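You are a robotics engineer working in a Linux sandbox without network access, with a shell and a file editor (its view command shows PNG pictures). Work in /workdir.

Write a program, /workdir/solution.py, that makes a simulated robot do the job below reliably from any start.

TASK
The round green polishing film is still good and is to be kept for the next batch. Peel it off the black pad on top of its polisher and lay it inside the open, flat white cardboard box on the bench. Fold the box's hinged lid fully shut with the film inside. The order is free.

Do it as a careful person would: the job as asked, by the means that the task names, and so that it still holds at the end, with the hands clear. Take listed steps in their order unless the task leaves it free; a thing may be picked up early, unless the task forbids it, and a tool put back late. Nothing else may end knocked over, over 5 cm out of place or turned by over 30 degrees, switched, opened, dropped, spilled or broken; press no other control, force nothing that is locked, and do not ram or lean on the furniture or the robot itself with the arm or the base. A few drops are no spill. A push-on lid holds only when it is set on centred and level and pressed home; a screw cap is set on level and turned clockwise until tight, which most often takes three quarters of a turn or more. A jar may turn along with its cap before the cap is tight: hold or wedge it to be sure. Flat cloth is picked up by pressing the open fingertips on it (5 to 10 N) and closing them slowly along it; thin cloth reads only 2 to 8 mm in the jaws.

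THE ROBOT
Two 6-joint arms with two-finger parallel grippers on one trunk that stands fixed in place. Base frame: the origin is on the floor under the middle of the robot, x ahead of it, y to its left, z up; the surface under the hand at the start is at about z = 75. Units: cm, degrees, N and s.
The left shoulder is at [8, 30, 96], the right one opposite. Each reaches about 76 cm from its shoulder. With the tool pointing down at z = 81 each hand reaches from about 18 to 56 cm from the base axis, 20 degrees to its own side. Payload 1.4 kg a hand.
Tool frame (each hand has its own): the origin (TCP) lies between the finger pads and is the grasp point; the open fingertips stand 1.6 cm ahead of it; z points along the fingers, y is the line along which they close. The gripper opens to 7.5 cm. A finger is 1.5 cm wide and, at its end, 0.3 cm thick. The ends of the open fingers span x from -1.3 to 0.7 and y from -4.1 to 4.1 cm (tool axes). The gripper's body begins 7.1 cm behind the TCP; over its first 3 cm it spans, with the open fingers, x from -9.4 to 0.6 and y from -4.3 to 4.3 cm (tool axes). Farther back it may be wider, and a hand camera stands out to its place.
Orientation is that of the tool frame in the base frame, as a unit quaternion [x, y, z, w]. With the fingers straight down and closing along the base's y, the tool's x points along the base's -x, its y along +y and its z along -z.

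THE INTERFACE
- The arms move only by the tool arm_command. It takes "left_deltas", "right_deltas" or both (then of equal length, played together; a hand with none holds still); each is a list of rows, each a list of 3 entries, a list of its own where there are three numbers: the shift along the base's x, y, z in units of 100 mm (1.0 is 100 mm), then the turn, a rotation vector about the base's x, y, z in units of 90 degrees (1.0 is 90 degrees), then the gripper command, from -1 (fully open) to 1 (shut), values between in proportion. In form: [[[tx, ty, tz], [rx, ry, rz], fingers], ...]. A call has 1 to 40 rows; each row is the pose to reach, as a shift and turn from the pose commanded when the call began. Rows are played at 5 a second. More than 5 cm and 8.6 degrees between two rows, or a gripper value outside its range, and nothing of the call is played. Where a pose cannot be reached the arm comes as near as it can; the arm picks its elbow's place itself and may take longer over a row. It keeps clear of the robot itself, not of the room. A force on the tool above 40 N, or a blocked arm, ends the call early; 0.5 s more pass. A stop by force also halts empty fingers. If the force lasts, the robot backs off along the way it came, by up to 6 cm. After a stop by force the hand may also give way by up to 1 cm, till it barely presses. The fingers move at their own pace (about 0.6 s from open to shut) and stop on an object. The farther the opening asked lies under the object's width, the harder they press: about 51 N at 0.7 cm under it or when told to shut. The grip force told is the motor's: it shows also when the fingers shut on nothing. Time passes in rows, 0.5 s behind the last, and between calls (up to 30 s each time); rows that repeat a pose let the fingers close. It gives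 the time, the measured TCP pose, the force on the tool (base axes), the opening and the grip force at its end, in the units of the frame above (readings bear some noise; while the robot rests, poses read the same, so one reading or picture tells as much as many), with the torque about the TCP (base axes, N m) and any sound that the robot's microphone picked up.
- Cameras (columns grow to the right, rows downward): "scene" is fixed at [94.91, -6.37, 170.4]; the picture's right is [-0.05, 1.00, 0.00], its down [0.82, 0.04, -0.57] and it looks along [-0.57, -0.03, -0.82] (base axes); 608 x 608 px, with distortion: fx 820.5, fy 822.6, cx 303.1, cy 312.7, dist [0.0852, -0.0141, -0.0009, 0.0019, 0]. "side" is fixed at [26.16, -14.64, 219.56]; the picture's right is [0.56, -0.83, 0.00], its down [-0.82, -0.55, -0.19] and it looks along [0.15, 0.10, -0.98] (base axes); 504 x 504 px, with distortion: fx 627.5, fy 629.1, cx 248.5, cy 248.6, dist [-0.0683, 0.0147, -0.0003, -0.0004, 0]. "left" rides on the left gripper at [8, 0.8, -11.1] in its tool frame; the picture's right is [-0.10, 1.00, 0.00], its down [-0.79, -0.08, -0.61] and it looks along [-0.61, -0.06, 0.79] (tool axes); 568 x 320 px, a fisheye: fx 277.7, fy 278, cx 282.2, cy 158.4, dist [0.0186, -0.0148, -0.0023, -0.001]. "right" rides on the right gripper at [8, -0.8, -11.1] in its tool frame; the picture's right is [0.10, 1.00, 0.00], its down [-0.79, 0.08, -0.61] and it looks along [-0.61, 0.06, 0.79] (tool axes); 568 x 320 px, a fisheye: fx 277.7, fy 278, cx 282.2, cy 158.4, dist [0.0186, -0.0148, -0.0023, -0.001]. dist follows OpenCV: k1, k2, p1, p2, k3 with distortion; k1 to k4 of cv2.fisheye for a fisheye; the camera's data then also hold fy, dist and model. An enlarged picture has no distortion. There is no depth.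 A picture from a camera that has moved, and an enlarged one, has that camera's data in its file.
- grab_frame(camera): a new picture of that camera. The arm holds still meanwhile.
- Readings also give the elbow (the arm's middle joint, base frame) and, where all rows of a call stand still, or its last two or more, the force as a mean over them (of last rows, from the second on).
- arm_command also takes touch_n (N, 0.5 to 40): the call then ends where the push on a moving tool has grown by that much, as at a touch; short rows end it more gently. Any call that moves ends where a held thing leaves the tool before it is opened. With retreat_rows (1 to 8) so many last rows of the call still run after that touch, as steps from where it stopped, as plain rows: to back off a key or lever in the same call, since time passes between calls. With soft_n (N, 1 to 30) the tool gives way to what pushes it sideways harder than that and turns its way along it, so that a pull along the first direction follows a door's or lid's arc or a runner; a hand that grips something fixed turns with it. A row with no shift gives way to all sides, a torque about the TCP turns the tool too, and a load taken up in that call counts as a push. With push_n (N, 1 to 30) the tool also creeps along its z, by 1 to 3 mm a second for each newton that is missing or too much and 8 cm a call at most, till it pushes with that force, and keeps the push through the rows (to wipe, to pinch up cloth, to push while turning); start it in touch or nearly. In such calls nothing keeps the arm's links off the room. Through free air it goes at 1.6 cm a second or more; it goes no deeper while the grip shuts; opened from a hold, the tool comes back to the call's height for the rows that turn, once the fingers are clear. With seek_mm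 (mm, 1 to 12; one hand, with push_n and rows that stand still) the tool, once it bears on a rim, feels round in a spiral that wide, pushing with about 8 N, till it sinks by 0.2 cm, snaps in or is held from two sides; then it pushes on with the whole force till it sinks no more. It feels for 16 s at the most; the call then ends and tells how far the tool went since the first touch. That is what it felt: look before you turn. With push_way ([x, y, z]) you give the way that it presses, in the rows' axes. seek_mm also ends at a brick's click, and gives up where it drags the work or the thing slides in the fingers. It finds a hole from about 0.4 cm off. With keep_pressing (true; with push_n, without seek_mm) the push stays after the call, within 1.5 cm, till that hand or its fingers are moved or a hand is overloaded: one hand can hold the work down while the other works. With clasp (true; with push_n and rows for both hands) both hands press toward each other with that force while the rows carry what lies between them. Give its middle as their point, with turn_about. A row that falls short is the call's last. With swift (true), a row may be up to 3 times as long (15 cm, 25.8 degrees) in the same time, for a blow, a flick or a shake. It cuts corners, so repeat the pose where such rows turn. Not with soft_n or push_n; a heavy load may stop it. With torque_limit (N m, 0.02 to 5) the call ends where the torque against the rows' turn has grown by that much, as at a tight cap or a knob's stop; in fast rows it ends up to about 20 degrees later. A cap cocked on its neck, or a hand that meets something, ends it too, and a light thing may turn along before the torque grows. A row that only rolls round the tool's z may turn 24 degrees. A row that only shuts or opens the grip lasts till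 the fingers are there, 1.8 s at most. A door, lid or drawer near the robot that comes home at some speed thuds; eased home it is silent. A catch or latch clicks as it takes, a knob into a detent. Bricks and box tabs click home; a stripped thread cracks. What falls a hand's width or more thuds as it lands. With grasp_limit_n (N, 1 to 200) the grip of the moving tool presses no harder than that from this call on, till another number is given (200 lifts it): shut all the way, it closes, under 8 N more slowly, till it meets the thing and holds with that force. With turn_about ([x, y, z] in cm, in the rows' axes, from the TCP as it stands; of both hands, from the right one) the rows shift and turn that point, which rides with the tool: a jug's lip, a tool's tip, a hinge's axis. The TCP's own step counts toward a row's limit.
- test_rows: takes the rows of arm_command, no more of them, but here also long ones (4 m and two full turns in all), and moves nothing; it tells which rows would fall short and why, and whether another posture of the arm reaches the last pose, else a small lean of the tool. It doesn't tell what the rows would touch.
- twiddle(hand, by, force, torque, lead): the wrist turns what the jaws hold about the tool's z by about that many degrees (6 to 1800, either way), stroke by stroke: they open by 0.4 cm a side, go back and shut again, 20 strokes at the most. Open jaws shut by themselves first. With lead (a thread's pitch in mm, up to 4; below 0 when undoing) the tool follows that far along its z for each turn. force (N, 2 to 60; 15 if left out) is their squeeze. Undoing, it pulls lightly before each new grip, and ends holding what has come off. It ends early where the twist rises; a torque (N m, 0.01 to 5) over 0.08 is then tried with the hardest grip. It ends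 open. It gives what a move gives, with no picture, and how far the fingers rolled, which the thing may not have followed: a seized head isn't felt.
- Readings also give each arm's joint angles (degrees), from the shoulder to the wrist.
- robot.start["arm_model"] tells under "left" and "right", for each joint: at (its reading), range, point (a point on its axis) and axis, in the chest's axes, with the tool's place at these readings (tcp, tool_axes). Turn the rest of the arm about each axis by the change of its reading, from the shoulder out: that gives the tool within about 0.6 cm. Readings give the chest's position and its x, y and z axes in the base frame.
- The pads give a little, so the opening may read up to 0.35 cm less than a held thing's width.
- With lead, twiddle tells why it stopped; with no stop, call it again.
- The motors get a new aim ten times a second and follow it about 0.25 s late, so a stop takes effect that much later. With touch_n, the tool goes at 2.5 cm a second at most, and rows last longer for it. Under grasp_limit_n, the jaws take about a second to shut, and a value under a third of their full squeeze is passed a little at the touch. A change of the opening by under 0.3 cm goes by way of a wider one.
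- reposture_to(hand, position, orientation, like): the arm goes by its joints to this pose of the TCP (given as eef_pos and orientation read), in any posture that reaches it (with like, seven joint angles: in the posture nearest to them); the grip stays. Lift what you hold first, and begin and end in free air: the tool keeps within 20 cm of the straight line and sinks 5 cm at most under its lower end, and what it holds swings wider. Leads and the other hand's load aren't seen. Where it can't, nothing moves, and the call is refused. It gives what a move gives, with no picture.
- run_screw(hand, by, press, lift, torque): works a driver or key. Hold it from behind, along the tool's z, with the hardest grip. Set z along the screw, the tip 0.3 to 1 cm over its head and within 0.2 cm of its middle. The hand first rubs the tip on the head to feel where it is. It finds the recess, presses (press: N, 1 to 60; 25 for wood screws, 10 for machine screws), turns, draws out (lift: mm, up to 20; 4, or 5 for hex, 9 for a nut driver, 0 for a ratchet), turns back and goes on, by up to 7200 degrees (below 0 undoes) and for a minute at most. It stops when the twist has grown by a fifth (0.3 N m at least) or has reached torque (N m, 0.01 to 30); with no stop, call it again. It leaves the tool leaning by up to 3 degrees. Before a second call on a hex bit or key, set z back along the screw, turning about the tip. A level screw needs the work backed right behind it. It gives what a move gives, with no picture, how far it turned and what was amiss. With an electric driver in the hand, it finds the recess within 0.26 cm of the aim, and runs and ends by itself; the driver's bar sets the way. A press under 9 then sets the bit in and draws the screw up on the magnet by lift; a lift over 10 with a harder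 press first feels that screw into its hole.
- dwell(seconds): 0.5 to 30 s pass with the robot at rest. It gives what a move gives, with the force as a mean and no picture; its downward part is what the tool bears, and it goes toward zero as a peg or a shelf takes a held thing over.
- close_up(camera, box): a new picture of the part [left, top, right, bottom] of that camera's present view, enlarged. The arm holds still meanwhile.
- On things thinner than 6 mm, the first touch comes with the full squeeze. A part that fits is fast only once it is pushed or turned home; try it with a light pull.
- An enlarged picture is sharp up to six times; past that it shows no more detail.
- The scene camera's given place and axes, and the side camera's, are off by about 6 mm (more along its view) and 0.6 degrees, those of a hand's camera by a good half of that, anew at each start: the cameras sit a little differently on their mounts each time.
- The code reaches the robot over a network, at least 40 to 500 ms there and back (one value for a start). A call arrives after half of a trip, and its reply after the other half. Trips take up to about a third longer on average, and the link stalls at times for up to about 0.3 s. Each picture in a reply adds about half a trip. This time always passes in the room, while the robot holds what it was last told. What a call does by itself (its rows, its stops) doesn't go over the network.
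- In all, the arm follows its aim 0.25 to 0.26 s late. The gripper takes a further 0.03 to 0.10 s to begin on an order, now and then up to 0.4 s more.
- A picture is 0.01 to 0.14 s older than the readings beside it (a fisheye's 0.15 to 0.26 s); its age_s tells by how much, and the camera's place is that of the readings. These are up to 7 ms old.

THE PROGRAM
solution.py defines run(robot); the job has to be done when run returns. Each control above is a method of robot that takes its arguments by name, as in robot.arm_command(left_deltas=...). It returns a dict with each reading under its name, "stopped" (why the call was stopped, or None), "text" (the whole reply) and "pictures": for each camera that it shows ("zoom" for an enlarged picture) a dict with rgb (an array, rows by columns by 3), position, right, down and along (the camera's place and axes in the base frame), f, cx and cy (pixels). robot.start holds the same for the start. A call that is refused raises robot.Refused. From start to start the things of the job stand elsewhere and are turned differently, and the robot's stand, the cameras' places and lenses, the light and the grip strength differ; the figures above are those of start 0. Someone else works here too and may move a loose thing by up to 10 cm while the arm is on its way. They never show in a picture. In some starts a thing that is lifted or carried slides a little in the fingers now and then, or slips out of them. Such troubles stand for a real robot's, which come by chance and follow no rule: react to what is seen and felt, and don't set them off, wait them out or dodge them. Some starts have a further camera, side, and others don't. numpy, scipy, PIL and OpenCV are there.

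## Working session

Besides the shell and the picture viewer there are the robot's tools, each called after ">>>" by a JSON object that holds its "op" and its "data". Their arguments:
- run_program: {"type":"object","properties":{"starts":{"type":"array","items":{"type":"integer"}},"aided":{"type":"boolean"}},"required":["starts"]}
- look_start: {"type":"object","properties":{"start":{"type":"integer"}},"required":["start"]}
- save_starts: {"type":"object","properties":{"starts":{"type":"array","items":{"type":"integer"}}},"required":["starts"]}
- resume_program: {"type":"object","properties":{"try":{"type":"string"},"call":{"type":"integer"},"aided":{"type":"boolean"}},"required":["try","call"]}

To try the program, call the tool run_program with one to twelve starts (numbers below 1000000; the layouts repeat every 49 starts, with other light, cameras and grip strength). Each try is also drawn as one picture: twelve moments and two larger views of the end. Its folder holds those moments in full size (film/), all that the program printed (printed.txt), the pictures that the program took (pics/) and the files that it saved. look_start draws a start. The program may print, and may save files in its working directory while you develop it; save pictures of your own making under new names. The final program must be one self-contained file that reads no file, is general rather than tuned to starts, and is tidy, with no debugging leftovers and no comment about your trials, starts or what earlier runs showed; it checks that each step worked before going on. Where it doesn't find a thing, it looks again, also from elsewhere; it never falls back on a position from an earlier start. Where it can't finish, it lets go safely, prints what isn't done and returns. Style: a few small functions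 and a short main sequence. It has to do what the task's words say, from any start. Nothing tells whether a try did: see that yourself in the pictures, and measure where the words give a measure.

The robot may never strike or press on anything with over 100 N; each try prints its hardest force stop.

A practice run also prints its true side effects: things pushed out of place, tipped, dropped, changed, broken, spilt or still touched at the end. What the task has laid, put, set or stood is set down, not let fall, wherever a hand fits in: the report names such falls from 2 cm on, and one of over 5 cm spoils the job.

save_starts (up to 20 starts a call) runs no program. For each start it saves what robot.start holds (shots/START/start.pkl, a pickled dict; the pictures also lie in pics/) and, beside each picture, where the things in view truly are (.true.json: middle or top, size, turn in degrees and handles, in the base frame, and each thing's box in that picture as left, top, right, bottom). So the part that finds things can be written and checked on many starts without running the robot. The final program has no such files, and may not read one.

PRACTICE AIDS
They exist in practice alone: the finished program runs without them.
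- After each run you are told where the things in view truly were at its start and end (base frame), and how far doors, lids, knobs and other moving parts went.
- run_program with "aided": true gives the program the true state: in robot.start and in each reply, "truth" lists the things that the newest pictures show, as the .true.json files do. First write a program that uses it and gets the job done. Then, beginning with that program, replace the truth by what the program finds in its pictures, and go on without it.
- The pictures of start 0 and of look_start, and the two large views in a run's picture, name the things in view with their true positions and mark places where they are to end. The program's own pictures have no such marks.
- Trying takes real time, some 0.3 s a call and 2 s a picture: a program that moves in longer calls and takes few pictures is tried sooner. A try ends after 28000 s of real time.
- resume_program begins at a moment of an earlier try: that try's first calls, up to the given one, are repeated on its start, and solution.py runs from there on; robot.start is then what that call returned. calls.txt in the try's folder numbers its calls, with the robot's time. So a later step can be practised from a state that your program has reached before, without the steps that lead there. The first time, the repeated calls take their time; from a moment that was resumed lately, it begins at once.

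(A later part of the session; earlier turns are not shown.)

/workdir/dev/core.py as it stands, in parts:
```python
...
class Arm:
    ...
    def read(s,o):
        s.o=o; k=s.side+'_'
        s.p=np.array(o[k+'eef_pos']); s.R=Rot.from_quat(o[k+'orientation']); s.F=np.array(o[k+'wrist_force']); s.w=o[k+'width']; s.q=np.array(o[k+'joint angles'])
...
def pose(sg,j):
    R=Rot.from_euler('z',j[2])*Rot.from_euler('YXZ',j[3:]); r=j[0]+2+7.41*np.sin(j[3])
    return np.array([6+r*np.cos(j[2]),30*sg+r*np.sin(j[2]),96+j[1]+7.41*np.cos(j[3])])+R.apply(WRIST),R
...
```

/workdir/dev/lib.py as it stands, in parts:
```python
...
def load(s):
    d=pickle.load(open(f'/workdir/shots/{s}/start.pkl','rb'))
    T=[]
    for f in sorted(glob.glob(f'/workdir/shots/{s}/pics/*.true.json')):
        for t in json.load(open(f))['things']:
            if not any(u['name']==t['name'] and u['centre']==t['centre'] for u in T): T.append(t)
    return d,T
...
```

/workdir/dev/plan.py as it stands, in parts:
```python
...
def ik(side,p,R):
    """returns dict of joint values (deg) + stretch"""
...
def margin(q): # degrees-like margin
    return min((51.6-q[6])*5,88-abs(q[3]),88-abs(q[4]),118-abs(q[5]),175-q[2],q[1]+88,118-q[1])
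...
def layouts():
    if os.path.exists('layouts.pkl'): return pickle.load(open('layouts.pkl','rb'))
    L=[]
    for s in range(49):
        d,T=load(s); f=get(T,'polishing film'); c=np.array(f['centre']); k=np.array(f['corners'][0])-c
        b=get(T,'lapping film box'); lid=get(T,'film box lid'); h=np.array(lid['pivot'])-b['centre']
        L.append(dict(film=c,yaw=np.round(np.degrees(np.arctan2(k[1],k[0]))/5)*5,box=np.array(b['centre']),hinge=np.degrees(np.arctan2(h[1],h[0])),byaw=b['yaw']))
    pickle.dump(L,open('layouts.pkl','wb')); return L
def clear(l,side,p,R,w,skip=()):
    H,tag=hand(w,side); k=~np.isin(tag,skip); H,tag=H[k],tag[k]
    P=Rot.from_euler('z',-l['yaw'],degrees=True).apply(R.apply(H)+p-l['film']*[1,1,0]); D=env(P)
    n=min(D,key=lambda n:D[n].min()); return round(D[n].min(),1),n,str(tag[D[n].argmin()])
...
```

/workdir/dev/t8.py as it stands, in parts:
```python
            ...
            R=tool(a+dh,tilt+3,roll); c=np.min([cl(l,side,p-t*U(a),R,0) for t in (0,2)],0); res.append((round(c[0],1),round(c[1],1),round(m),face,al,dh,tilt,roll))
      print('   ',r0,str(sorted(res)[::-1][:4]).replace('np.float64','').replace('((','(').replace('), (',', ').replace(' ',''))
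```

View /workdir/dev/m.png

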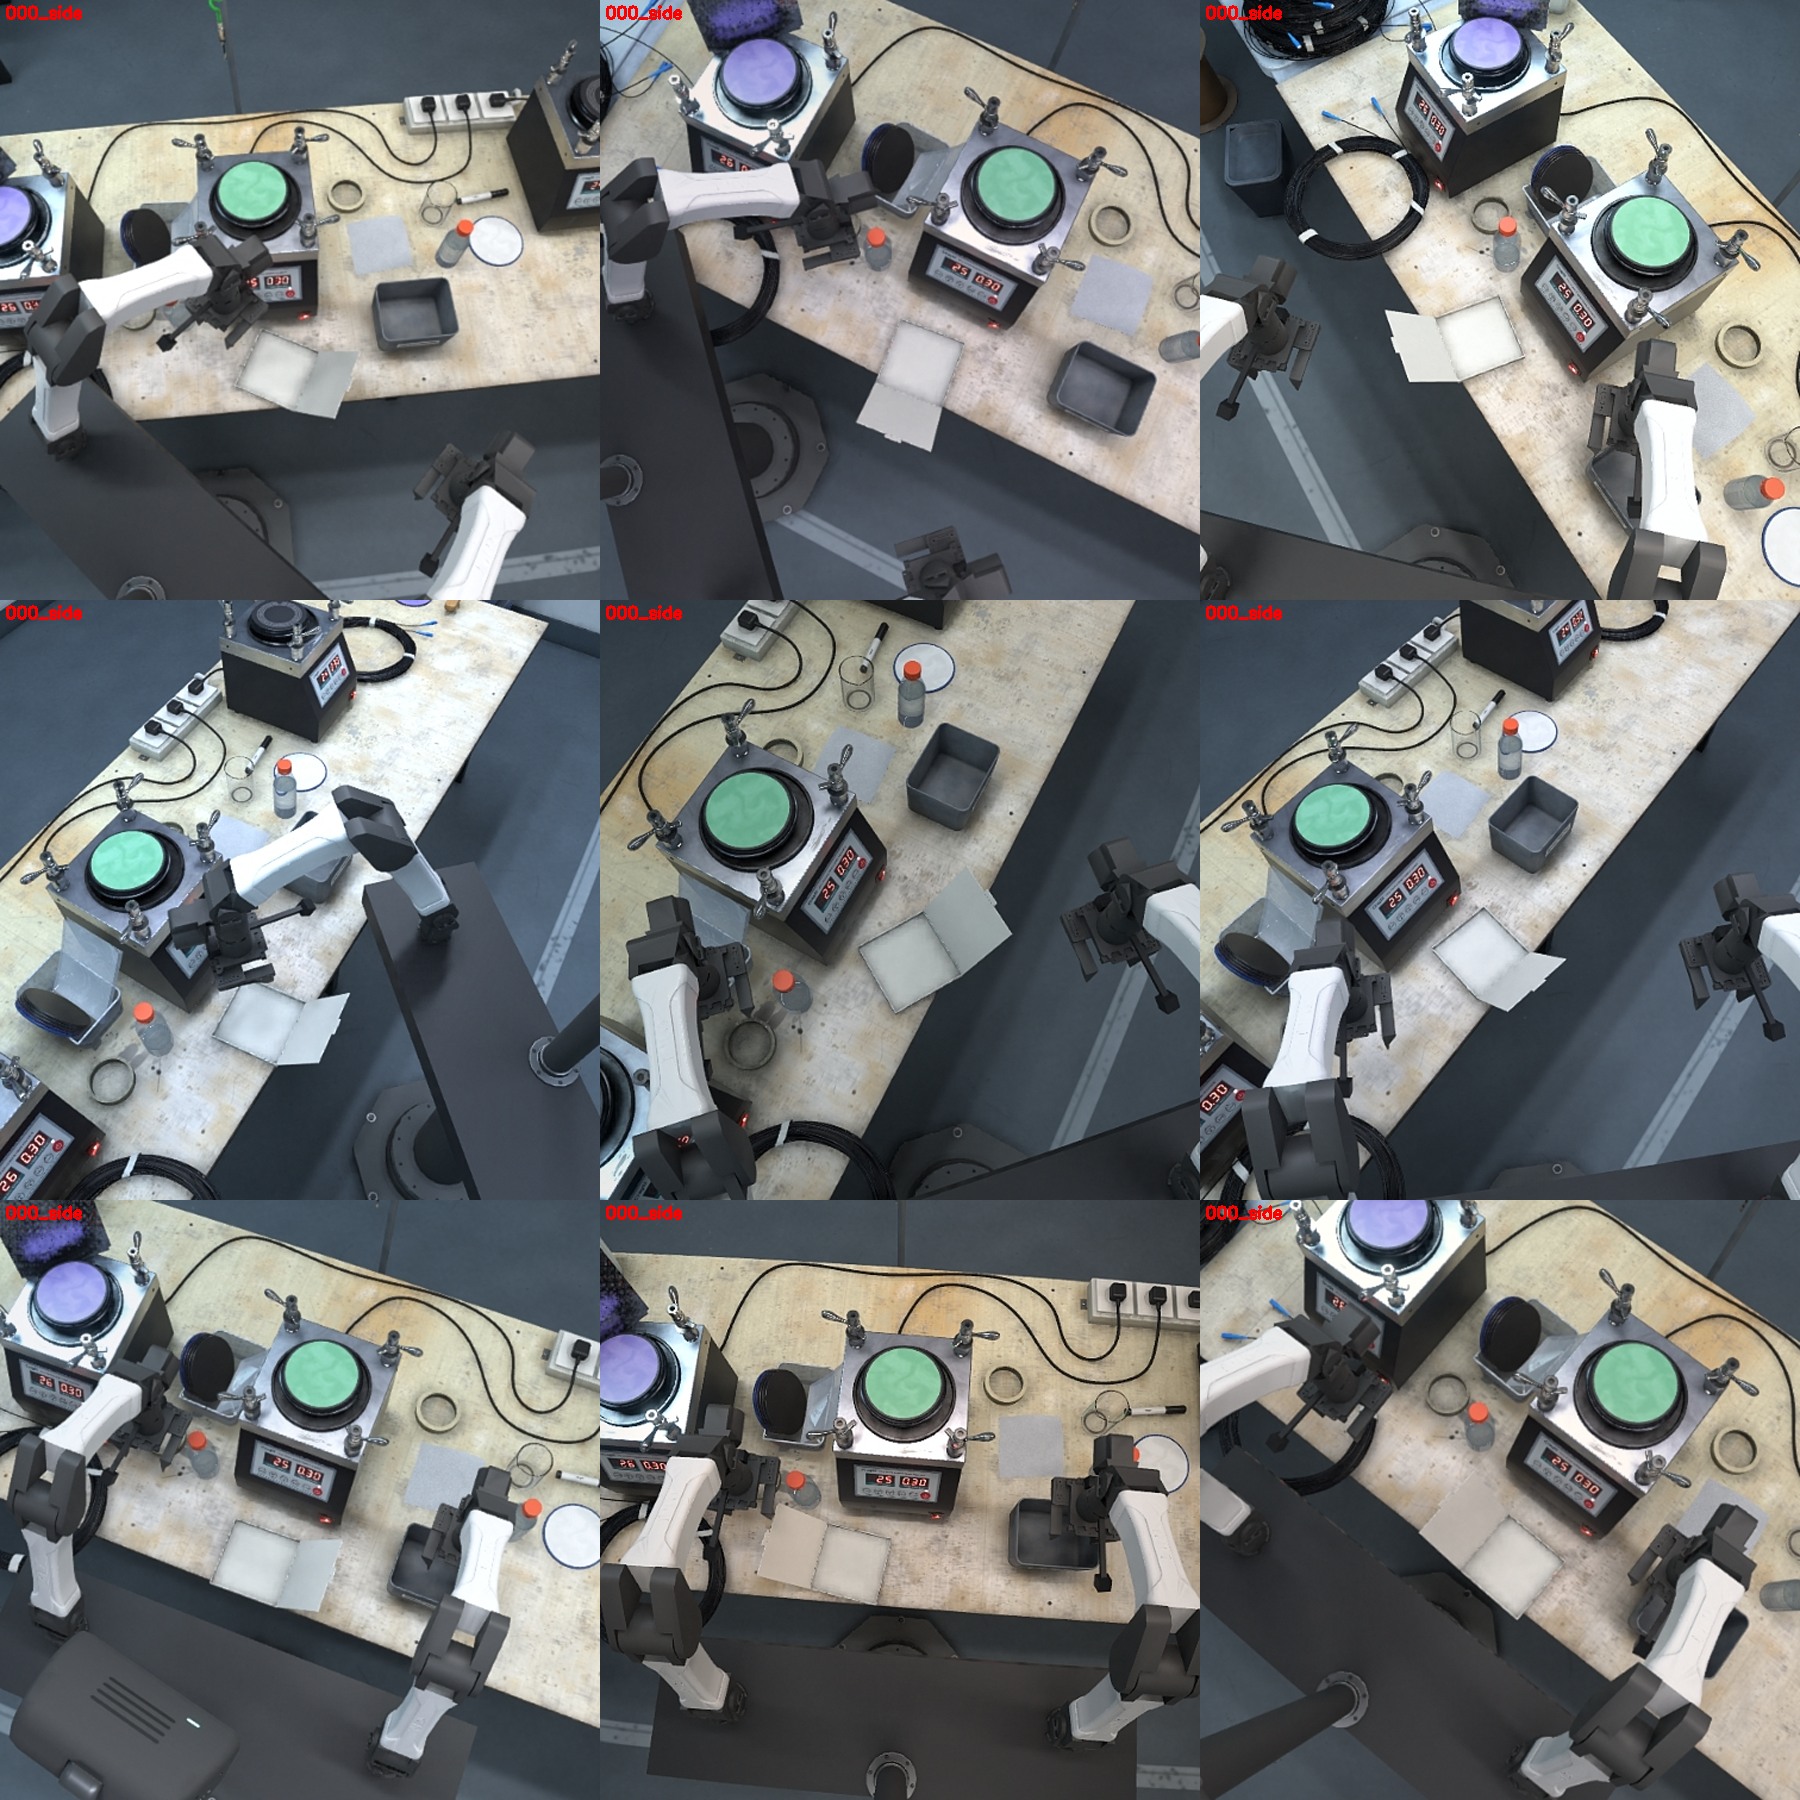

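```bash
mkdir -p /workdir/dev/p; cd /workdir/dev/p; cat > a_head.py <<'E'
"""Take the green film off its polisher, lay it in its box and fold the lid shut.

The film lies flush on its pad, so a fingertip first slides its edge out over
the rim. The jaws pinch that edge, lift the film off and roll it down into the
box. A fingertip then swings the lid shut. Units are cm and degrees.
"""
from itertools import product

import cv2
import numpy as np
from scipy import ndimage
from scipy.optimize import least_squares
from scipy.spatial.transform import Rotation as Rot

UP = np.array([0.0, 0.0, 1.0])
BENCH_Z = 75.0
FILM_R, PAD_R = 6.35, 6.75
PLATE_DROP, POST_OFF = 3.4, 9.4          # polisher: film above plate; posts from its middle
BOX_HALF, BOX_HIGH, WALL = 7.0, 1.4, 0.2
HINGE = np.array([7.0, 0.0, 1.5])        # box frame: on the bench, x toward the hinge
LID_LONG, LID_OPEN = 14.2, 125.0
TIP = np.array([0.0, 0.0, 1.6])          # fingertips in the tool frame
WRIST = np.array([4.42, 0.0, 16.6])      # TCP from the wrist's centre, tool axes


class GiveUp(Exception):
    """A step could not be done."""


def turn(axes, angles):
    return Rot.from_euler(axes, angles, degrees=True)


def way(azimuth):
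    return np.array([np.cos(np.radians(azimuth)), np.sin(np.radians(azimuth)), 0.0])


def bearing(vector):
    return np.degrees(np.arctan2(vector[1], vector[0]))


def tool(heading, tilt, roll, lean=0.0):
    """Fingers down, then tilted toward a heading and leant across it."""
    return turn('z', heading) * turn('x', lean) * turn('YZ', [180 - tilt, roll])


class Frame:
    """A place and an orientation."""

    def __init__(self, p, R):
        self.p, self.R = np.array(p, float), R

    def out(self, points):
        return self.p + self.R.apply(points)

    def into(self, points):
        return self.R.inv().apply(points - self.p)

    def shifted(self, shift):
        return Frame(self.p + shift, self.R)

    @property
    def yaw(self):
        return bearing(self.R.apply([1, 0, 0]))
E
cat > c_plan.py <<'E'


# ---------------------------------------------------------------- planning

def to_arm(side, pose):
    """The pose in arm coordinates: reach, height, swing, pitch, sway, roll."""
    wrist = pose.out(-WRIST) - [6, 30 * side, 96]
    swing = np.arctan2(wrist[1], wrist[0])
    pitch, sway, roll = (Rot.from_euler('z', -swing) * pose.R).as_euler('YXZ')
    pitch %= 2 * np.pi
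    return np.array([np.hypot(*wrist[:2]) - 2 - 7.41 * np.sin(pitch),
                     wrist[2] - 7.41 * np.cos(pitch), swing, pitch, sway, roll])


def from_arm(side, q):
    R = Rot.from_euler('z', q[2]) * Rot.from_euler('YXZ', q[3:])
    out = q[0] + 2 + 7.41 * np.sin(q[3])
    wrist = [6, 30 * side, 96 + q[1] + 7.41 * np.cos(q[3])] + out * way(np.degrees(q[2]))
    return Frame(wrist + R.apply(WRIST), R)


def spare_reach(side, pose):
    """Distance to the nearest joint limit, in cm (4 degrees count as 1 cm)."""
    q = to_arm(side, pose)
    stretch, upper, fore = np.hypot(q[0], q[1]), 26.4, 25.22
    bend = np.arccos(np.clip((stretch**2 - upper**2 - fore**2) / (2 * upper * fore), -1, 1))
    rise = np.arctan2(q[1], q[0]) + np.arctan2(fore * np.sin(bend), upper + fore * np.cos(bend))
    wrist = np.degrees(q[3] + rise - bend) - 103.76
    angles = [88 - abs(wrist), 88 - abs(np.degrees(q[4])), 118 - abs(np.degrees(q[5])),
              160 - np.degrees(bend)]
    return min(1.5 * (upper + fore - stretch), min(angles) / 4)


def hand_points(opening):
    """Points on the hand's outline in the tool frame, without the fingertips."""
    parts = [((-9.4, 0.6), (-4.3, 4.3), (-9.5, -7.1)), ((-7.3, -1.5), (-2.9, 2.9), (-22, -10)),
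             ((7.2, 10.2), (-2.1, 2.1), (-13.4, -10.4)), ((-1.5, 7.2), (-1, 1), (-12.7, -11.5))]
    for z, back, thick in ((-2, 3.3, 1.6), (-4, 4.6, 2.3), (-5.5, 8.3, 2.6)):
        parts.append(((-back, 0.6), (-opening / 2 - thick, opening / 2 + thick), (z, z)))
    return np.array([point for part in parts for point in product(
        *(np.linspace(a, b, int(np.ceil((b - a) / 2.5)) + 1) for a, b in part))])


def polisher_blocks(plate):
    """Blocks (frame, middle, half sizes) that hold the polisher and what stands beside it."""
    blocks = [((0, 0, -12), (12, 12, 12)), ((0, 0, -16), (14.8, 40, 8.5)),
              ((0, 0, -18.5), (17.6, 40, 5)), ((0, 0, 0), (6.5, 6.5, 3))]
    for x, y in product((-1, 1), repeat=2):
        corner = np.array([x, y, 0])
        blocks += [(corner * POST_OFF + 4.4 * UP, (1.4, 1.4, 4.4)),
                   (corner * (POST_OFF - 1.2) + 4.2 * UP, (1, 1, 0.5)),
                   (corner * (POST_OFF + 2) + 6.2 * UP, (2.6, 2.6, 1.2))]
    return [(plate, middle, half) for middle, half in blocks]


def lid_frame(box, angle):
    """Origin on the hinge, x along the lid, z out of its inner face."""
    return Frame(box.out(HINGE), box.R * turn('y', 180 + angle))


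def clearance(points, blocks):
    least = np.inf
    for frame, middle, half in blocks:
        over = np.abs(frame.into(points) - middle) - half
        gaps = np.linalg.norm(np.maximum(over, 0), axis=1) + np.minimum(over.max(axis=1), 0)
        least = min(least, gaps.min())
    return least


def choose(side, options, blocks, opening=0.0):
    """Of (penalty, poses, ...) options, the one with the most room to limits and obstacles."""
    hand, best, best_score = hand_points(opening), None, -np.inf
    for option in sorted(options, key=lambda option: option[0]):
        penalty, poses = option[:2]
        room = min(3.5, *(spare_reach(side, pose) for pose in poses))
        if room - penalty > best_score:
            room = min(room, clearance(np.vstack([pose.out(hand) for pose in poses]), blocks))
            if room - penalty > best_score:
                best, best_score, best_room = option, room - penalty, room
    return best + (best_room,)
E
cat > t_plan.py <<'E'
import sys,time; sys.path.insert(0,'..')
for f in ('a_head','c_plan'): exec(open(f+'.py').read())
import pickle
L=pickle.load(open('../layouts.pkl','rb'))
import plan
def setup(l):
    side=1 if l['film'][1]>0 else -1
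    R=turn('z',l['yaw']); plate=Frame(l['film']+R.apply([-.7,-.3,-3.4]),R)
    box=Frame([*l['box'][:2],75],turn('z',l['hinge']))
    return side,plate,box
if __name__=='__main__':
  seen=set()
  for i,l in enumerate(L):
    k=(tuple(l['film'].round(0)),l['yaw'])
    if k in seen: continue
    seen.add(k)
    side,plate,box=setup(l); c=l['film']; t0=time.time(); opts=[]
    rad=bearing(c-[6,30*side,0])
    for face,d,h,tilt,roll,r in product((-90,0,90),(-15,0,15),(-30,-15,0,15,30),(60,66,72),(0,-45,45,-90,90),(1.8,3,4.2)):
        az=plate.yaw+face+d
        if abs(az+h-rad)>65: continue
        R=tool(az+h,tilt,roll); p=c-r*way(az)-R.apply(TIP)
        opts.append((abs(d)/50+abs(h)/60+(r-1.8)/3+abs(tilt-66)/30+abs(roll)/200,[Frame(p,R),Frame(p-(6.5-r)*way(az),R)],face,d,h,tilt,roll,r))
    b=choose(side,opts,polisher_blocks(plate))
    print(i,k,side,b[2:],[plan.clear(l,side,q.p,q.R,0,skip=('tip',)) for q in b[1]],round(plan.margin(plan.ik(side,b[1][0].p,b[1][0].R))),round(spare_reach(side,b[1][0]),1),round(time.time()-t0,1))
E
python3 t_plan.py | sed 's/np.float64//g'
```

```text
0 (((72.0), (-7.0), (102.0)), (0.0)) -1 (0, 0, 0, 66, 0, 1.8, (1.316124640487331)) [((1.5), 'platen', 'finger'), ((2.9), 'platen', 'finger')] 7 2.3 1.4
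1 (((67.0), (8.0), (102.0)), (0.0)) 1 (0, 0, 0, 60, 0, 1.8, (1.6803847577293425)) [((1.8), 'platen', 'finger'), ((3.0), 'platen', 'finger')] 18 5.4 1.3
5 (((72.0), (3.0), (102.0)), (0.0)) 1 (0, 0, 0, 66, 0, 3, (1.2140013518168153)) [((1.5), 'platen', 'finger'), ((2.9), 'platen', 'finger')] 4 1.2 0.9
7 (((62.0), (3.0), (102.0)), (0.0)) 1 (0, 0, 0, 60, 0, 1.8, (1.6803847577293425)) [((1.8), 'platen', 'finger'), ((3.0), 'platen', 'finger')] 25 7.5 1.5
9 (((67.0), (-12.0), (102.0)), (0.0)) -1 (0, 0, 0, 60, 0, 1.8, (1.6803847577293425)) [((1.8), 'platen', 'finger'), ((3.0), 'platen', 'finger')] 25 7.6 1.5
10 (((63.0), (32.0), (102.0)), (45.0)) 1 (-90, 0, 0, 60, 0, 1.8, (1.6803847577293425)) [((1.8), 'platen', 'finger'), ((3.0), 'platen', 'finger')] 20 6.1 1.5
15 (((72.0), (-2.0), (102.0)), (0.0)) -1 (0, 0, 15, 66, 0, 1.8, (1.2117934246989108)) [((1.5), 'platen', 'finger'), ((2.7), 'platen', 'finger')] 4 1.2 0.7
16 (((77.0), (25.0), (102.0)), (45.0)) 1 (-90, 0, 15, 72, 0, 1.8, (0.9418272699727197)) [((1.1), 'platen', 'finger'), ((2.6), 'platen', 'finger')] 5 1.6 1.0
17 (((67.0), (-7.0), (102.0)), (0.0)) -1 (0, 0, 0, 60, 0, 1.8, (1.6803847577293425)) [((1.8), 'platen', 'finger'), ((3.0), 'platen', 'finger')] 16 4.7 1.4
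19 (((74.0), (-27.0), (102.0)), (-45.0)) -1 (90, 0, -15, 66, 0, 1.8, (1.316124640487331)) [((1.5), 'platen', 'finger'), ((2.3), 'lever', 'body')] 6 1.8 1.1
21 (((67.0), (-2.0), (102.0)), (0.0)) -1 (0, 0, 0, 66, 0, 1.8, (1.316124640487331)) [((1.5), 'platen', 'finger'), ((2.9), 'platen', 'finger')] 16 4.7 1.1
22 (((60.0), (-49.0), (102.0)), (-45.0)) -1 (0, 0, 0, 60, 0, 1.8, (1.6803847577293425)) [((1.8), 'platen', 'finger'), ((3.0), 'platen', 'finger')] 45 13.6 1.5
23 (((67.0), (3.0), (102.0)), (0.0)) 1 (0, 0, 0, 60, 0, 1.8, (1.6803847577293425)) [((1.8), 'platen', 'finger'), ((3.0), 'platen', 'finger')] 7 2.1 1.0
24 (((77.0), (18.0), (102.0)), (45.0)) 1 (-90, 0, 15, 72, 0, 1.8, (0.9418272699727197)) [((1.1), 'platen', 'finger'), ((2.6), 'platen', 'finger')] 6 1.9 0.6
32 (((72.0), (13.0), (102.0)), (0.0)) 1 (0, 0, 0, 60, 0, 1.8, (1.6803847577293425)) [((1.8), 'platen', 'finger'), ((3.0), 'platen', 'finger')] 7 2.0 0.9
44 (((72.0), (-17.0), (102.0)), (0.0)) -1 (0, 0, 0, 60, 0, 1.8, (1.6803847577293425)) [((1.8), 'platen', 'finger'), ((3.0), 'platen', 'finger')] 12 3.5 1.0
46 (((77.0), (32.0), (102.0)), (45.0)) 1 (0, 0, -15, 72, 0, 1.8, (0.7662491697291931)) [((1.1), 'platen', 'finger'), ((2.6), 'platen', 'finger')] 3 1.0 0.9
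48 (((62.0), (-7.0), (102.0)), (0.0)) -1 (0, 0, 0, 60, 0, 1.8, (1.6803847577293425)) [((1.8), 'platen', 'finger'), ((3.0), 'platen', 'finger')] 34 10.3 1.3
```

```bash
cd /workdir/dev/p; python3 - <<'E'
s=open('c_plan.py').read()
s=s.replace("""    blocks = [((0, 0, -12), (12, 12, 12)), ((0, 0, -16), (14.8, 40, 8.5)),
              ((0, 0, -18.5), (17.6, 40, 5)), ((0, 0, 0), (6.5, 6.5, 3))]""","""    blocks = [((0, 0, -12), (12, 12, 12)), ((0, 0, -16), (14.8, 14.8, 8.5)),
              ((0, 0, -18.5), (17.6, 17.6, 5))]""")
open('c_plan.py','w').write(s)
E
python3 t_plan.py | sed 's/np.float64//g'
cat > t_place.py <<'E'
from t_plan import *
for i,l in enumerate(L):
    side,plate,box=setup(l); t0=time.time(); opts=[]
    blocks=polisher_blocks(plate)+[(lid_frame(box,125),(7.6,0,0),(7.6,7,.1)),(plate,(0,0,-16),(17.6,40,8.5))]
    for q,tilt,lean,roll in product((0,90,180,270),(-10,0,10,20,30,40,50),(0,-10,10,-20,20,-30,30),(90*side,-90*side)):
        R=tool(box.yaw+q,tilt,roll,lean); v=way(box.yaw+q); z=R.apply(UP)
        poses=[Frame(box.p+4.5*v+2*UP-12*z,R),Frame(box.p-3.9*v+3*UP,R)]
        opts.append((abs(lean)/12+abs(tilt-35)/25+(roll!=90*side)*1.5,poses,q,tilt,lean,roll*side))
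    b=choose(side,opts,blocks,1.5)
    print(i,round((l['hinge']-l['yaw']+180)%360-180),side,b[2:-1],round(b[-1],1),[plan.clear(l,side,q.p,q.R,0,skip=('tip',))[:2] for q in b[1]],[round(spare_reach(side,q),1) for q in b[1]],round(time.time()-t0,1))
E
python3 t_place.py | sed 's/np.float64//g'
```

```text
0 (((72.0), (-7.0), (102.0)), (0.0)) -1 (0, 0, 0, 66, 0, 3, (3.359568573241161)) [((1.5), 'platen', 'finger'), ((2.9), 'platen', 'finger')] 12 3.7 0.4
1 (((67.0), (8.0), (102.0)), (0.0)) 1 (0, 0, 0, 60, 0, 1.8, (3.4000000000000017)) [((1.8), 'platen', 'finger'), ((3.0), 'platen', 'finger')] 18 5.4 0.4
5 (((72.0), (3.0), (102.0)), (0.0)) 1 (0, 0, 0, 72, 0, 1.8, (2.7492059145680052)) [((1.1), 'platen', 'finger'), ((2.6), 'platen', 'finger')] 10 3.0 0.4
7 (((62.0), (3.0), (102.0)), (0.0)) 1 (0, 0, 0, 60, 0, 1.8, (3.400000000000001)) [((1.8), 'platen', 'finger'), ((3.0), 'platen', 'finger')] 25 7.5 0.4
9 (((67.0), (-12.0), (102.0)), (0.0)) -1 (0, 0, 0, 60, 0, 1.8, (3.4)) [((1.8), 'platen', 'finger'), ((3.0), 'platen', 'finger')] 25 7.6 0.4
10 (((63.0), (32.0), (102.0)), (45.0)) 1 (0, 0, 0, 60, 0, 1.8, (3.4000000000000035)) [((1.8), 'platen', 'finger'), ((3.0), 'platen', 'finger')] 26 7.7 0.5
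15 (((72.0), (-2.0), (102.0)), (0.0)) -1 (0, 0, 0, 72, 0, 3, (3.1402512149250748)) [((1.1), 'platen', 'finger'), ((2.6), 'platen', 'finger')] 12 3.5 0.6
16 (((77.0), (25.0), (102.0)), (45.0)) 1 (-90, 0, 15, 72, 0, 3, (2.105958122982736)) [((1.1), 'platen', 'finger'), ((2.6), 'platen', 'finger')] 9 2.7 0.6
17 (((67.0), (-7.0), (102.0)), (0.0)) -1 (0, 0, 0, 60, 0, 1.8, (3.400000000000001)) [((1.8), 'platen', 'finger'), ((3.0), 'platen', 'finger')] 16 4.7 0.3
19 (((74.0), (-27.0), (102.0)), (-45.0)) -1 (90, 0, -15, 66, 0, 1.8, (1.8376264417584522)) [((1.5), 'platen', 'finger'), ((2.3), 'lever', 'body')] 6 1.8 0.9
21 (((67.0), (-2.0), (102.0)), (0.0)) -1 (0, 0, 0, 66, 0, 1.8, (3.102607141857148)) [((1.5), 'platen', 'finger'), ((2.9), 'platen', 'finger')] 16 4.7 0.3
22 (((60.0), (-49.0), (102.0)), (-45.0)) -1 (0, 0, 0, 60, 0, 1.8, (3.4)) [((1.8), 'platen', 'finger'), ((3.0), 'platen', 'finger')] 45 13.6 0.3
23 (((67.0), (3.0), (102.0)), (0.0)) 1 (0, 0, 0, 66, 0, 1.8, (3.102607141857148)) [((1.5), 'platen', 'finger'), ((2.9), 'platen', 'finger')] 19 5.6 0.3
24 (((77.0), (18.0), (102.0)), (45.0)) 1 (-90, 0, 15, 72, 0, 1.8, (1.75872360023335)) [((1.1), 'platen', 'finger'), ((2.6), 'platen', 'finger')] 6 1.9 0.7
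32 (((72.0), (13.0), (102.0)), (0.0)) 1 (0, 0, 0, 66, 0, 1.8, (3.102607141857148)) [((1.5), 'platen', 'finger'), ((2.9), 'platen', 'finger')] 19 5.6 0.4
44 (((72.0), (-17.0), (102.0)), (0.0)) -1 (0, 0, 0, 60, 0, 1.8, (3.399999999999999)) [((1.8), 'platen', 'finger'), ((3.0), 'platen', 'finger')] 12 3.5 0.4
46 (((77.0), (32.0), (102.0)), (45.0)) 1 (-90, 15, 0, 72, 0, 3, (1.4746890710893035)) [((1.1), 'platen', 'finger'), ((2.3), 'lever', 'body')] 6 1.8 0.9
48 (((62.0), (-7.0), (102.0)), (0.0)) -1 (0, 0, 0, 60, 0, 1.8, (3.400000000000001)) [((1.8), 'platen', 'finger'), ((3.0), 'platen', 'finger')] 34 10.3 0.3
0 79 -1 (270, 30, 10, 90) 3.5 [((12.3), 'body'), ((10.6), 'tub')] [(13.2), (11.3)] 0.2
1 -97 1 (90, 30, -10, 90) 3.5 [((12.2), 'body'), ((10.4), 'tub')] [(15.4), (13.6)] 0.2
2 -175 -1 (90, 10, 0, 90) 2.5 [((7.6), 'body'), ((3.8), 'body')] [(3.6), (6.8)] 0.5
3 101 -1 (270, 30, 10, 90) 3.5 [((13.1), 'body'), ((13.8), 'body')] [(16.1), (15.6)] 0.2
4 104 -1 (270, 30, 10, 90) 3.5 [((14.2), 'body'), ((15.1), 'body')] [(14.6), (12.4)] 0.2
5 -92 1 (90, 30, -10, 90) 3.5 [((13.9), 'body'), ((12.4), 'tub')] [(15.8), (17.4)] 0.2
6 178 -1 (180, 0, 0, 90) 2.5 [((7.0), 'body'), ((5.7), 'tub')] [(4.4), (12.4)] 0.2
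7 -88 1 (90, 30, -10, 90) 3.5 [((15.2), 'body'), ((15.6), 'body')] [(11.5), (10.1)] 0.2
8 -180 -1 (180, 0, 0, 90) 2.5 [((7.8), 'body'), ((7.7), 'tub')] [(4.0), (12.1)] 0.2
9 178 -1 (0, 0, 0, 90) 2.7 [((13.5), 'tub'), ((3.7), 'body')] [(2.8), (3.8)] 0.2
10 -118 1 (90, 30, -10, 90) 3.5 [((10.6), 'bottle'), ((11.9), 'body')] [(15.2), (13.8)] 0.2
11 83 -1 (270, 30, 10, 90) 3.5 [((15.5), 'body'), ((15.6), 'body')] [(15.7), (16.1)] 0.2
12 175 -1 (180, 10, 0, 90) 2.0 [((8.2), 'body'), ((9.6), 'body')] [(6.9), (13.6)] 0.2
13 173 1 (180, 10, 0, 90) 2.0 [((9.2), 'body'), ((11.0), 'body')] [(6.6), (13.6)] 0.2
14 114 -1 (270, 30, 10, 90) 3.5 [((9.8), 'tub'), ((5.1), 'tub')] [(8.1), (7.3)] 0.2
15 63 -1 (270, 30, 10, 90) 3.5 [((13.7), 'body'), ((11.7), 'body')] [(14.8), (15.6)] 0.1
16 -174 1 (90, 30, 0, 90) 2.2 [((8.6), 'body'), ((5.2), 'body')] [(5.5), (5.4)] 0.2
17 -92 -1 (90, 30, 0, 90) 3.5 [((13.4), 'body'), ((10.9), 'tub')] [(11.7), (8.9)] 0.2
18 108 -1 (270, 30, 10, 90) 3.5 [((13.8), 'body'), ((14.6), 'body')] [(14.1), (13.5)] 0.2
19 169 -1 (270, 30, 0, 90) 2.2 [((7.5), 'body'), ((4.5), 'body')] [(6.7), (6.7)] 0.2
20 -179 -1 (180, 0, 0, 90) 2.5 [((6.2), 'body'), ((9.1), 'tub')] [(2.5), (11.2)] 0.2
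21 97 -1 (270, 30, 10, 90) 3.5 [((13.6), 'body'), ((14.3), 'body')] [(15.1), (17.2)] 0.2
22 -174 -1 (180, 0, 0, 90) 2.5 [((6.7), 'bottle'), ((11.0), 'body')] [(5.0), (12.1)] 0.2
23 -74 1 (90, 30, -10, 90) 3.5 [((12.9), 'body'), ((8.7), 'tub')] [(12.5), (15.3)] 0.2
24 -123 1 (90, 30, -10, 90) 3.5 [((9.5), 'bottle'), ((11.5), 'bottle')] [(6.8), (8.8)] 0.1
25 83 -1 (270, 30, 10, 90) 3.5 [((12.7), 'body'), ((12.5), 'body')] [(15.7), (16.9)] 0.2
26 120 -1 (270, 30, 10, 90) 3.5 [((12.3), 'body'), ((11.7), 'body')] [(11.2), (11.9)] 0.2
27 -113 1 (90, 30, -10, 90) 3.5 [((11.0), 'bottle'), ((13.0), 'bottle')] [(11.0), (8.2)] 0.2
28 94 1 (270, 30, 0, 90) 3.5 [((14.3), 'body'), ((14.6), 'body')] [(14.8), (12.1)] 0.2
29 -90 -1 (90, 30, 0, 90) 3.5 [((16.3), 'body'), ((16.8), 'body')] [(13.2), (15.4)] 0.2
30 -88 -1 (90, 30, 0, 90) 3.5 [((15.4), 'bottle'), ((16.6), 'body')] [(10.9), (15.2)] 0.1
31 94 -1 (270, 30, 10, 90) 3.5 [((11.6), 'body'), ((11.9), 'body')] [(16.3), (14.8)] 0.2
32 161 1 (270, 20, 0, 90) 3.3 [((8.0), 'body'), ((5.2), 'body')] [(3.3), (6.6)] 0.2
33 -176 -1 (90, 20, 0, 90) 2.1 [((7.0), 'body'), ((2.9), 'body')] [(2.4), (5.4)] 0.2
34 90 -1 (270, 30, 10, 90) 3.5 [((13.1), 'body'), ((13.4), 'body')] [(15.7), (13.9)] 0.2
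35 78 -1 (270, 30, 10, 90) 3.5 [((12.9), 'bottle'), ((13.0), 'bottle')] [(15.4), (14.8)] 0.2
36 92 1 (270, 30, 0, 90) 3.5 [((14.4), 'body'), ((13.2), 'tub')] [(12.9), (15.9)] 0.2
37 -81 1 (90, 30, -10, 90) 3.5 [((14.7), 'body'), ((14.6), 'body')] [(14.5), (13.0)] 0.2
38 -165 -1 (180, 10, 0, 90) 2.0 [((9.5), 'body'), ((10.9), 'tub')] [(8.0), (12.6)] 0.2
39 -102 -1 (90, 30, 0, 90) 3.5 [((13.7), 'body'), ((13.3), 'body')] [(13.0), (15.5)] 0.1
40 -91 -1 (90, 30, 0, 90) 3.5 [((14.3), 'bottle'), ((15.9), 'body')] [(11.9), (15.7)] 0.2
41 67 1 (270, 30, 0, 90) 3.5 [((14.6), 'body'), ((14.8), 'body')] [(13.1), (13.5)] 0.2
42 108 -1 (270, 30, 10, 90) 3.5 [((9.9), 'tub'), ((4.9), 'tub')] [(8.0), (7.0)] 0.3
43 -97 1 (90, 30, -10, 90) 3.5 [((14.1), 'body'), ((11.8), 'tub')] [(15.9), (17.5)] 0.2
44 163 -1 (270, 50, 0, -90) 3.3 [((2.2), 'tub'), ((-0.3), 'tub')] [(9.5), (9.5)] 0.2
45 81 1 (270, 30, 0, 90) 3.5 [((13.7), 'body'), ((14.0), 'body')] [(9.9), (7.0)] 0.1
46 170 1 (180, 50, 0, 90) -0.1 [((15.9), 'body'), ((14.5), 'body')] [(2.1), (2.6)] 0.2
47 -67 1 (0, 30, 0, 90) 3.5 [((9.7), 'body'), ((7.1), 'body')] [(4.3), (4.1)] 0.2
48 88 -1 (270, 30, 10, 90) 3.5 [((16.0), 'body'), ((15.9), 'tub')] [(9.6), (8.0)] 0.2
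```

```bash
cd /workdir/dev/p; cat > d_arm.py <<'E'


# ---------------------------------------------------------------- moving

class Arm:
    """One arm: `aim` is the pose last commanded, `pose` the one last read."""

    def __init__(self, robot, side):
        self.robot, self.side, self.name = robot, side, 'left' if side > 0 else 'right'
        self.read(robot.start)
        self.aim, self.opening = self.pose, 7.5

    def read(self, reply):
        self.pose = Frame(reply[self.name + '_eef_pos'],
                          Rot.from_quat(reply[self.name + '_orientation']))
        self.width = reply[self.name + '_width']

    def radial(self, point):
        return bearing(point - [6, 30 * self.side, 0])

    def play(self, poses, **options):
        for first in range(0, len(poses), 40):
            part = poses[first:first + 40]
            rows = [[((pose.p - self.aim.p) / 10).tolist(),
                     ((pose.R * self.aim.R.inv()).as_rotvec(degrees=True) / 90).tolist(),
                     1 - self.opening / 3.75] for pose in part]
            reply = self.robot.arm_command(**{self.name + '_deltas': rows}, **options)
            self.read(reply)
            self.aim = part[-1]
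            if reply['stopped'] or 'out of reach' in reply['text']:
                self.aim = self.pose
                return False
        return True

    def move(self, *goals, step=1.0):
        """Straight lines through the goals, `step` cm a row."""
        poses, start = [], self.aim
        for goal in goals:
            shift, spin = goal.p - start.p, (goal.R * start.R.inv()).as_rotvec()
            count = int(max(np.linalg.norm(shift) / step, np.linalg.norm(spin) / 0.1)) + 1
            poses += [Frame(start.p + t * shift, Rot.from_rotvec(t * spin) * start.R)
                      for t in np.linspace(0, 1, count + 1)[1:]]
            start = goal
        return self.play(poses)

    def swing(self, goal):
        """A long move that keeps every joint between its two end values."""
        start, end = to_arm(self.side, self.aim), to_arm(self.side, goal)
        count = int(np.linalg.norm((end - start) / [2.5, 2.5, 0.05, 0.08, 0.08, 0.11])) + 1
        return self.play([from_arm(self.side, start + t * (end - start))
                          for t in np.linspace(0, 1, count + 1)[1:]])

    def settle(self, goal):
        """Lead the aim on until the soft joints have brought the hand to the goal."""
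        for _ in range(3):
            miss = goal.p - self.pose.p
            if np.linalg.norm(miss) < 0.15:
                return
            self.move(Frame(self.aim.p + miss, goal.R * self.pose.R.inv() * self.aim.R))

    def grip(self, opening, **options):
        self.opening = opening
        self.play([self.aim] * 5, **options)

    def picture(self):
        return self.robot.grab_frame(camera=self.name)['pictures'][self.name]

    def rest_pose(self, azimuth):
        return Frame([6, 30 * self.side, 101] + 25 * way(azimuth), tool(azimuth, 20, 0))
E
cat > z_dbg.py <<'E'


# ---- development hooks
np.set_printoptions(precision=2,suppress=True,linewidth=200)
def log(*a):
    with open('log.txt','a') as f: print(*a,file=f)
TRUTH={}
def _hook(robot):
    import functools
    for t in robot.start.get('truth',[]): TRUTH.setdefault(t['name'],t)
    for n in ('arm_command','grab_frame','close_up','dwell'):
        def wrap(fn,n):
            def f(**k):
                o=fn(**k)
                for t in o.get('truth',[]) or []:
                    if t['name'] in ('polishing film','lapping film box','film box lid'): TRUTH[t['name']]=t
                return o
            return f
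        setattr(robot,n,wrap(getattr(robot,n),n))
_read=Arm.read
def _r(s,o):
    _read(s,o); s.o=o
Arm.read=_r
_play=Arm.play
def _p(s,poses,**k):
    import inspect
    ok=_play(s,poses,**k); o=s.o
    fr=[f for f in inspect.stack()[1:] if f.function not in ('move','swing','grip','_p','play')][0]
    log('%s:%d'%(fr.function,fr.lineno),s.name[0],'t',o['t'],'cmd',poses[-1].p,'p',s.pose.p,'dR',(s.pose.R*poses[-1].R.inv()).as_rotvec(degrees=True).round(1),'w',s.width,'F',np.array(o[s.name+'_wrist_force']),'STOP '+str(o['stopped']) if o['stopped'] else '',[l for l in o['text'].split('\n') if not l.startswith(('left_','right_','t:','chest','right joints','left joints','stopped','truth'))] or '')
    return ok
Arm.play=_p
E
cat > x_data.py <<'E'
def project(p,X):
    c=(np.atleast_2d(X)-p['position'])@np.array([p['right'],p['down'],p['along']]).T
    r=np.hypot(c[:,0],c[:,1]); th=np.arctan2(r,c[:,2])
    return c[:,:2]*(th/r)[:,None]*p['f']+[p['cx'],p['cy']]
def run(robot):
    _hook(robot)
    f=TRUTH['polishing film']; c=np.array(f['centre']); yaw=np.round(bearing(np.array(f['corners'][0])-c)/5)*5
    side=1 if c[1]>0 else -1
    R=turn('z',yaw); plate=Frame(c+R.apply([-.7,-.3,-3.4]),R)
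    b=np.array(TRUTH['lapping film box']['centre']); box=Frame([b[0],b[1],75],turn('z',bearing(np.array(TRUTH['film box lid']['pivot'])-b)))
    a,o=Arm(robot,side),Arm(robot,-side)
    def shot(X,r,zoom=True):
        p=a.picture()
        if zoom:
            u,v=project(p,X)[0]; Q=r*p['f']/np.linalg.norm(X-p['position'])
            robot.close_up(camera=a.name,box=[int(max(0,u-Q)),int(max(0,v-Q)),int(min(568,u+Q)),int(min(320,v+Q))])
    for m in (o,a):
        m.opening=0; m.swing(m.rest_pose(m.radial(m.pose.p)))
    o.swing(o.rest_pose(o.side*35))
    g=c-29*way(yaw); hd=a.radial(g); base=np.array([6,30*side,0]); d=min(np.linalg.norm((g-base)[:2])+2,45)
    hd+=side*np.degrees(9/d)
    a.swing(Frame(base+d*way(hd)+104*UP,tool(hd,38,90*side))); shot(b,19)
    # film look
    az=a.radial(c)
    P=Frame(c-17*way(az)+12*UP,tool(az,62,90*side)); a.swing(Frame(base+36*way(az)+112*UP,P.R)); a.swing(P); shot(c,13)
    a.swing(Frame(base+36*way(az)+112*UP,P.R))
    a.swing(Frame(base+d*way(hd)+104*UP,tool(hd,38,90*side)))
    blocks=polisher_blocks(plate)+[(lid_frame(box,125),(7.6,0,0),(7.6,7,.1)),(plate,(0,0,-16),(17.6,40,8.5))]
    opts=[]
    for q,tilt in product(range(0,360,15),(0,10,20,30,40,50)):
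        R=tool(box.yaw+q,tilt,90*side); v=way(box.yaw+q); z=R.apply(UP)
        opts.append((abs(tilt-40)/25,[Frame(box.p+4.5*v+2*UP-12*z,R),Frame(box.p-3.9*v+3*UP,R)],q,tilt))
    best=choose(side,opts,blocks,1.5); log(best[2:])
    a.swing(best[1][0].shifted(7*UP)); a.move(best[1][0]); shot(b,14)
    a.move(best[1][1].shifted(1.5*UP)); shot(b,14,False)
E
cat a_head.py c_plan.py d_arm.py z_dbg.py x_data.py > /workdir/solution.py
sed -i 's/for q,tilt,lean,roll in product.*/for q,tilt,lean,roll in product(range(0,360,15),(0,10,20,30,40,50),(0,),(90*side,)):/; s/abs(tilt-35)/abs(tilt-40)/' t_place.py; python3 t_place.py | sed 's/np.float64//g' | cut -c1-110
```

```text
0 79 -1 (285, 40, 0, 90) 3.5 [((13.5), 'tub'), ((9.5), 'tub')] [(10.0), (8.7)] 0.1
1 -97 1 (45, 40, 0, 90) 3.5 [((11.5), 'body'), ((8.4), 'body')] [(5.8), (5.7)] 0.1
2 -175 -1 (135, 0, 0, 90) 3.1 [((4.6), 'body'), ((6.2), 'body')] [(3.7), (10.2)] 0.3
3 101 -1 (285, 40, 0, 90) 3.5 [((14.7), 'body'), ((13.8), 'body')] [(12.2), (12.3)] 0.1
4 104 -1 (285, 40, 0, 90) 3.5 [((15.8), 'body'), ((15.0), 'body')] [(10.8), (9.6)] 0.1
5 -92 1 (45, 40, 0, 90) 3.5 [((13.6), 'bottle'), ((10.7), 'body')] [(6.8), (6.7)] 0.1
6 178 -1 (135, 0, 0, 90) 2.9 [((3.3), 'body'), ((4.4), 'body')] [(4.4), (10.8)] 0.2
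7 -88 1 (45, 40, 0, 90) 3.5 [((12.5), 'bottle'), ((12.0), 'bottle')] [(5.3), (3.6)] 0.1
8 -180 -1 (135, 0, 0, 90) 3.1 [((3.7), 'body'), ((5.0), 'body')] [(4.1), (10.4)] 0.1
9 178 -1 (135, 0, 0, 90) 3.1 [((3.6), 'body'), ((4.6), 'body')] [(6.4), (12.7)] 0.2
10 -118 1 (60, 40, 0, 90) 3.5 [((9.2), 'bottle'), ((8.0), 'body')] [(10.2), (8.8)] 0.1
11 83 -1 (285, 40, 0, 90) 3.5 [((16.8), 'body'), ((16.2), 'body')] [(14.8), (13.6)] 0.1
12 175 -1 (150, 10, 0, 90) 2.5 [((4.6), 'body'), ((5.3), 'body')] [(4.8), (10.5)] 0.1
13 173 1 (210, 10, 0, 90) 2.5 [((6.5), 'body'), ((7.6), 'body')] [(4.4), (10.6)] 0.1
14 114 -1 (285, 40, 0, 90) 3.5 [((9.9), 'tub'), ((4.5), 'tub')] [(4.3), (4.2)] 0.1
15 63 -1 (285, 40, 0, 90) 3.5 [((14.8), 'body'), ((14.0), 'body')] [(13.5), (13.4)] 0.1
16 -174 1 (90, 40, 0, 90) 2.1 [((6.5), 'bottle'), ((4.6), 'bottle')] [(5.5), (5.5)] 0.1
17 -92 -1 (30, 40, 0, 90) 3.5 [((8.9), 'body'), ((5.6), 'body')] [(4.8), (7.8)] 0.1
18 108 -1 (285, 40, 0, 90) 3.5 [((15.4), 'body'), ((14.4), 'body')] [(10.2), (10.3)] 0.1
19 169 -1 (270, 40, 0, 90) 2.1 [((7.7), 'body'), ((4.3), 'body')] [(6.7), (6.7)] 0.1
20 -179 -1 (150, 10, 0, 90) 2.5 [((5.7), 'body'), ((6.6), 'body')] [(6.0), (11.8)] 0.1
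21 97 -1 (285, 40, 0, 90) 3.5 [((15.1), 'body'), ((14.3), 'body')] [(15.6), (15.5)] 0.1
22 -174 -1 (135, 0, 0, 90) 3.1 [((4.0), 'body'), ((5.8), 'body')] [(5.7), (10.8)] 0.2
23 -74 1 (15, 40, 0, 90) 3.5 [((10.4), 'body'), ((7.2), 'body')] [(4.8), (4.7)] 0.1
24 -123 1 (45, 40, 0, 90) 3.5 [((5.4), 'bottle'), ((4.4), 'bottle')] [(8.3), (8.4)] 0.1
25 83 -1 (285, 40, 0, 90) 3.5 [((14.0), 'body'), ((13.1), 'body')] [(15.5), (14.2)] 0.1
26 120 -1 (285, 40, 0, 90) 3.5 [((14.0), 'body'), ((11.0), 'body')] [(7.3), (7.3)] 0.1
27 -113 1 (60, 40, 0, 90) 3.5 [((9.2), 'bottle'), ((8.3), 'bottle')] [(4.1), (4.0)] 0.1
28 94 1 (270, 40, 0, 90) 3.5 [((15.7), 'body'), ((15.0), 'body')] [(11.7), (10.4)] 0.1
29 -90 -1 (60, 40, 0, 90) 3.5 [((14.4), 'bottle'), ((13.6), 'body')] [(6.7), (9.8)] 0.1
30 -88 -1 (75, 40, 0, 90) 3.5 [((15.6), 'bottle'), ((15.9), 'bottle')] [(8.3), (10.0)] 0.1
31 94 -1 (285, 40, 0, 90) 3.5 [((13.0), 'body'), ((12.0), 'body')] [(12.5), (12.0)] 0.1
32 161 1 (270, 20, 0, 90) 3.3 [((8.0), 'body'), ((5.2), 'body')] [(3.3), (6.6)] 0.1
33 -176 -1 (135, 0, 0, 90) 3.1 [((4.1), 'body'), ((5.7), 'body')] [(4.1), (10.7)] 0.1
34 90 -1 (285, 40, 0, 90) 3.5 [((14.4), 'body'), ((13.5), 'body')] [(12.4), (11.2)] 0.1
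35 78 -1 (285, 40, 0, 90) 3.5 [((15.6), 'bottle'), ((14.9), 'body')] [(13.8), (12.7)] 0.1
36 92 1 (270, 40, 0, 90) 3.5 [((15.8), 'body'), ((13.9), 'tub')] [(13.7), (13.7)] 0.1
37 -81 1 (45, 40, 0, 90) 3.5 [((12.9), 'bottle'), ((12.7), 'bottle')] [(7.3), (6.8)] 0.1
38 -165 -1 (150, 10, 0, 90) 2.5 [((7.8), 'body'), ((9.1), 'body')] [(6.3), (12.7)] 0.1
39 -102 -1 (60, 40, 0, 90) 3.5 [((11.7), 'bottle'), ((9.5), 'body')] [(6.4), (9.4)] 0.1
40 -91 -1 (60, 40, 0, 90) 3.5 [((11.9), 'bottle'), ((12.0), 'bottle')] [(3.6), (5.0)] 0.1
41 67 1 (270, 40, 0, 90) 3.5 [((15.9), 'body'), ((15.2), 'body')] [(13.1), (11.8)] 0.1
42 108 -1 (285, 40, 0, 90) 3.5 [((9.9), 'tub'), ((4.2), 'tub')] [(4.1), (4.0)] 0.1
43 -97 1 (45, 40, 0, 90) 3.5 [((13.3), 'body'), ((10.1), 'body')] [(5.9), (5.9)] 0.1
44 163 -1 (150, 10, 0, 90) 2.5 [((5.4), 'body'), ((5.4), 'body')] [(7.5), (13.1)] 0.2
45 81 1 (270, 40, 0, 90) 3.5 [((15.1), 'body'), ((14.4), 'body')] [(7.0), (5.5)] 0.1
46 170 1 (105, 40, 0, 90) 0.2 [((5.9), 'body'), ((2.4), 'body')] [(3.3), (3.2)] 0.1
47 -67 1 (0, 40, 0, 90) 3.5 [((10.6), 'body'), ((7.3), 'body')] [(4.3), (4.2)] 0.1
48 88 -1 (285, 40, 0, 90) 3.5 [((17.3), 'body'), ((14.8), 'tub')] [(7.6), (6.1)] 0.1
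```

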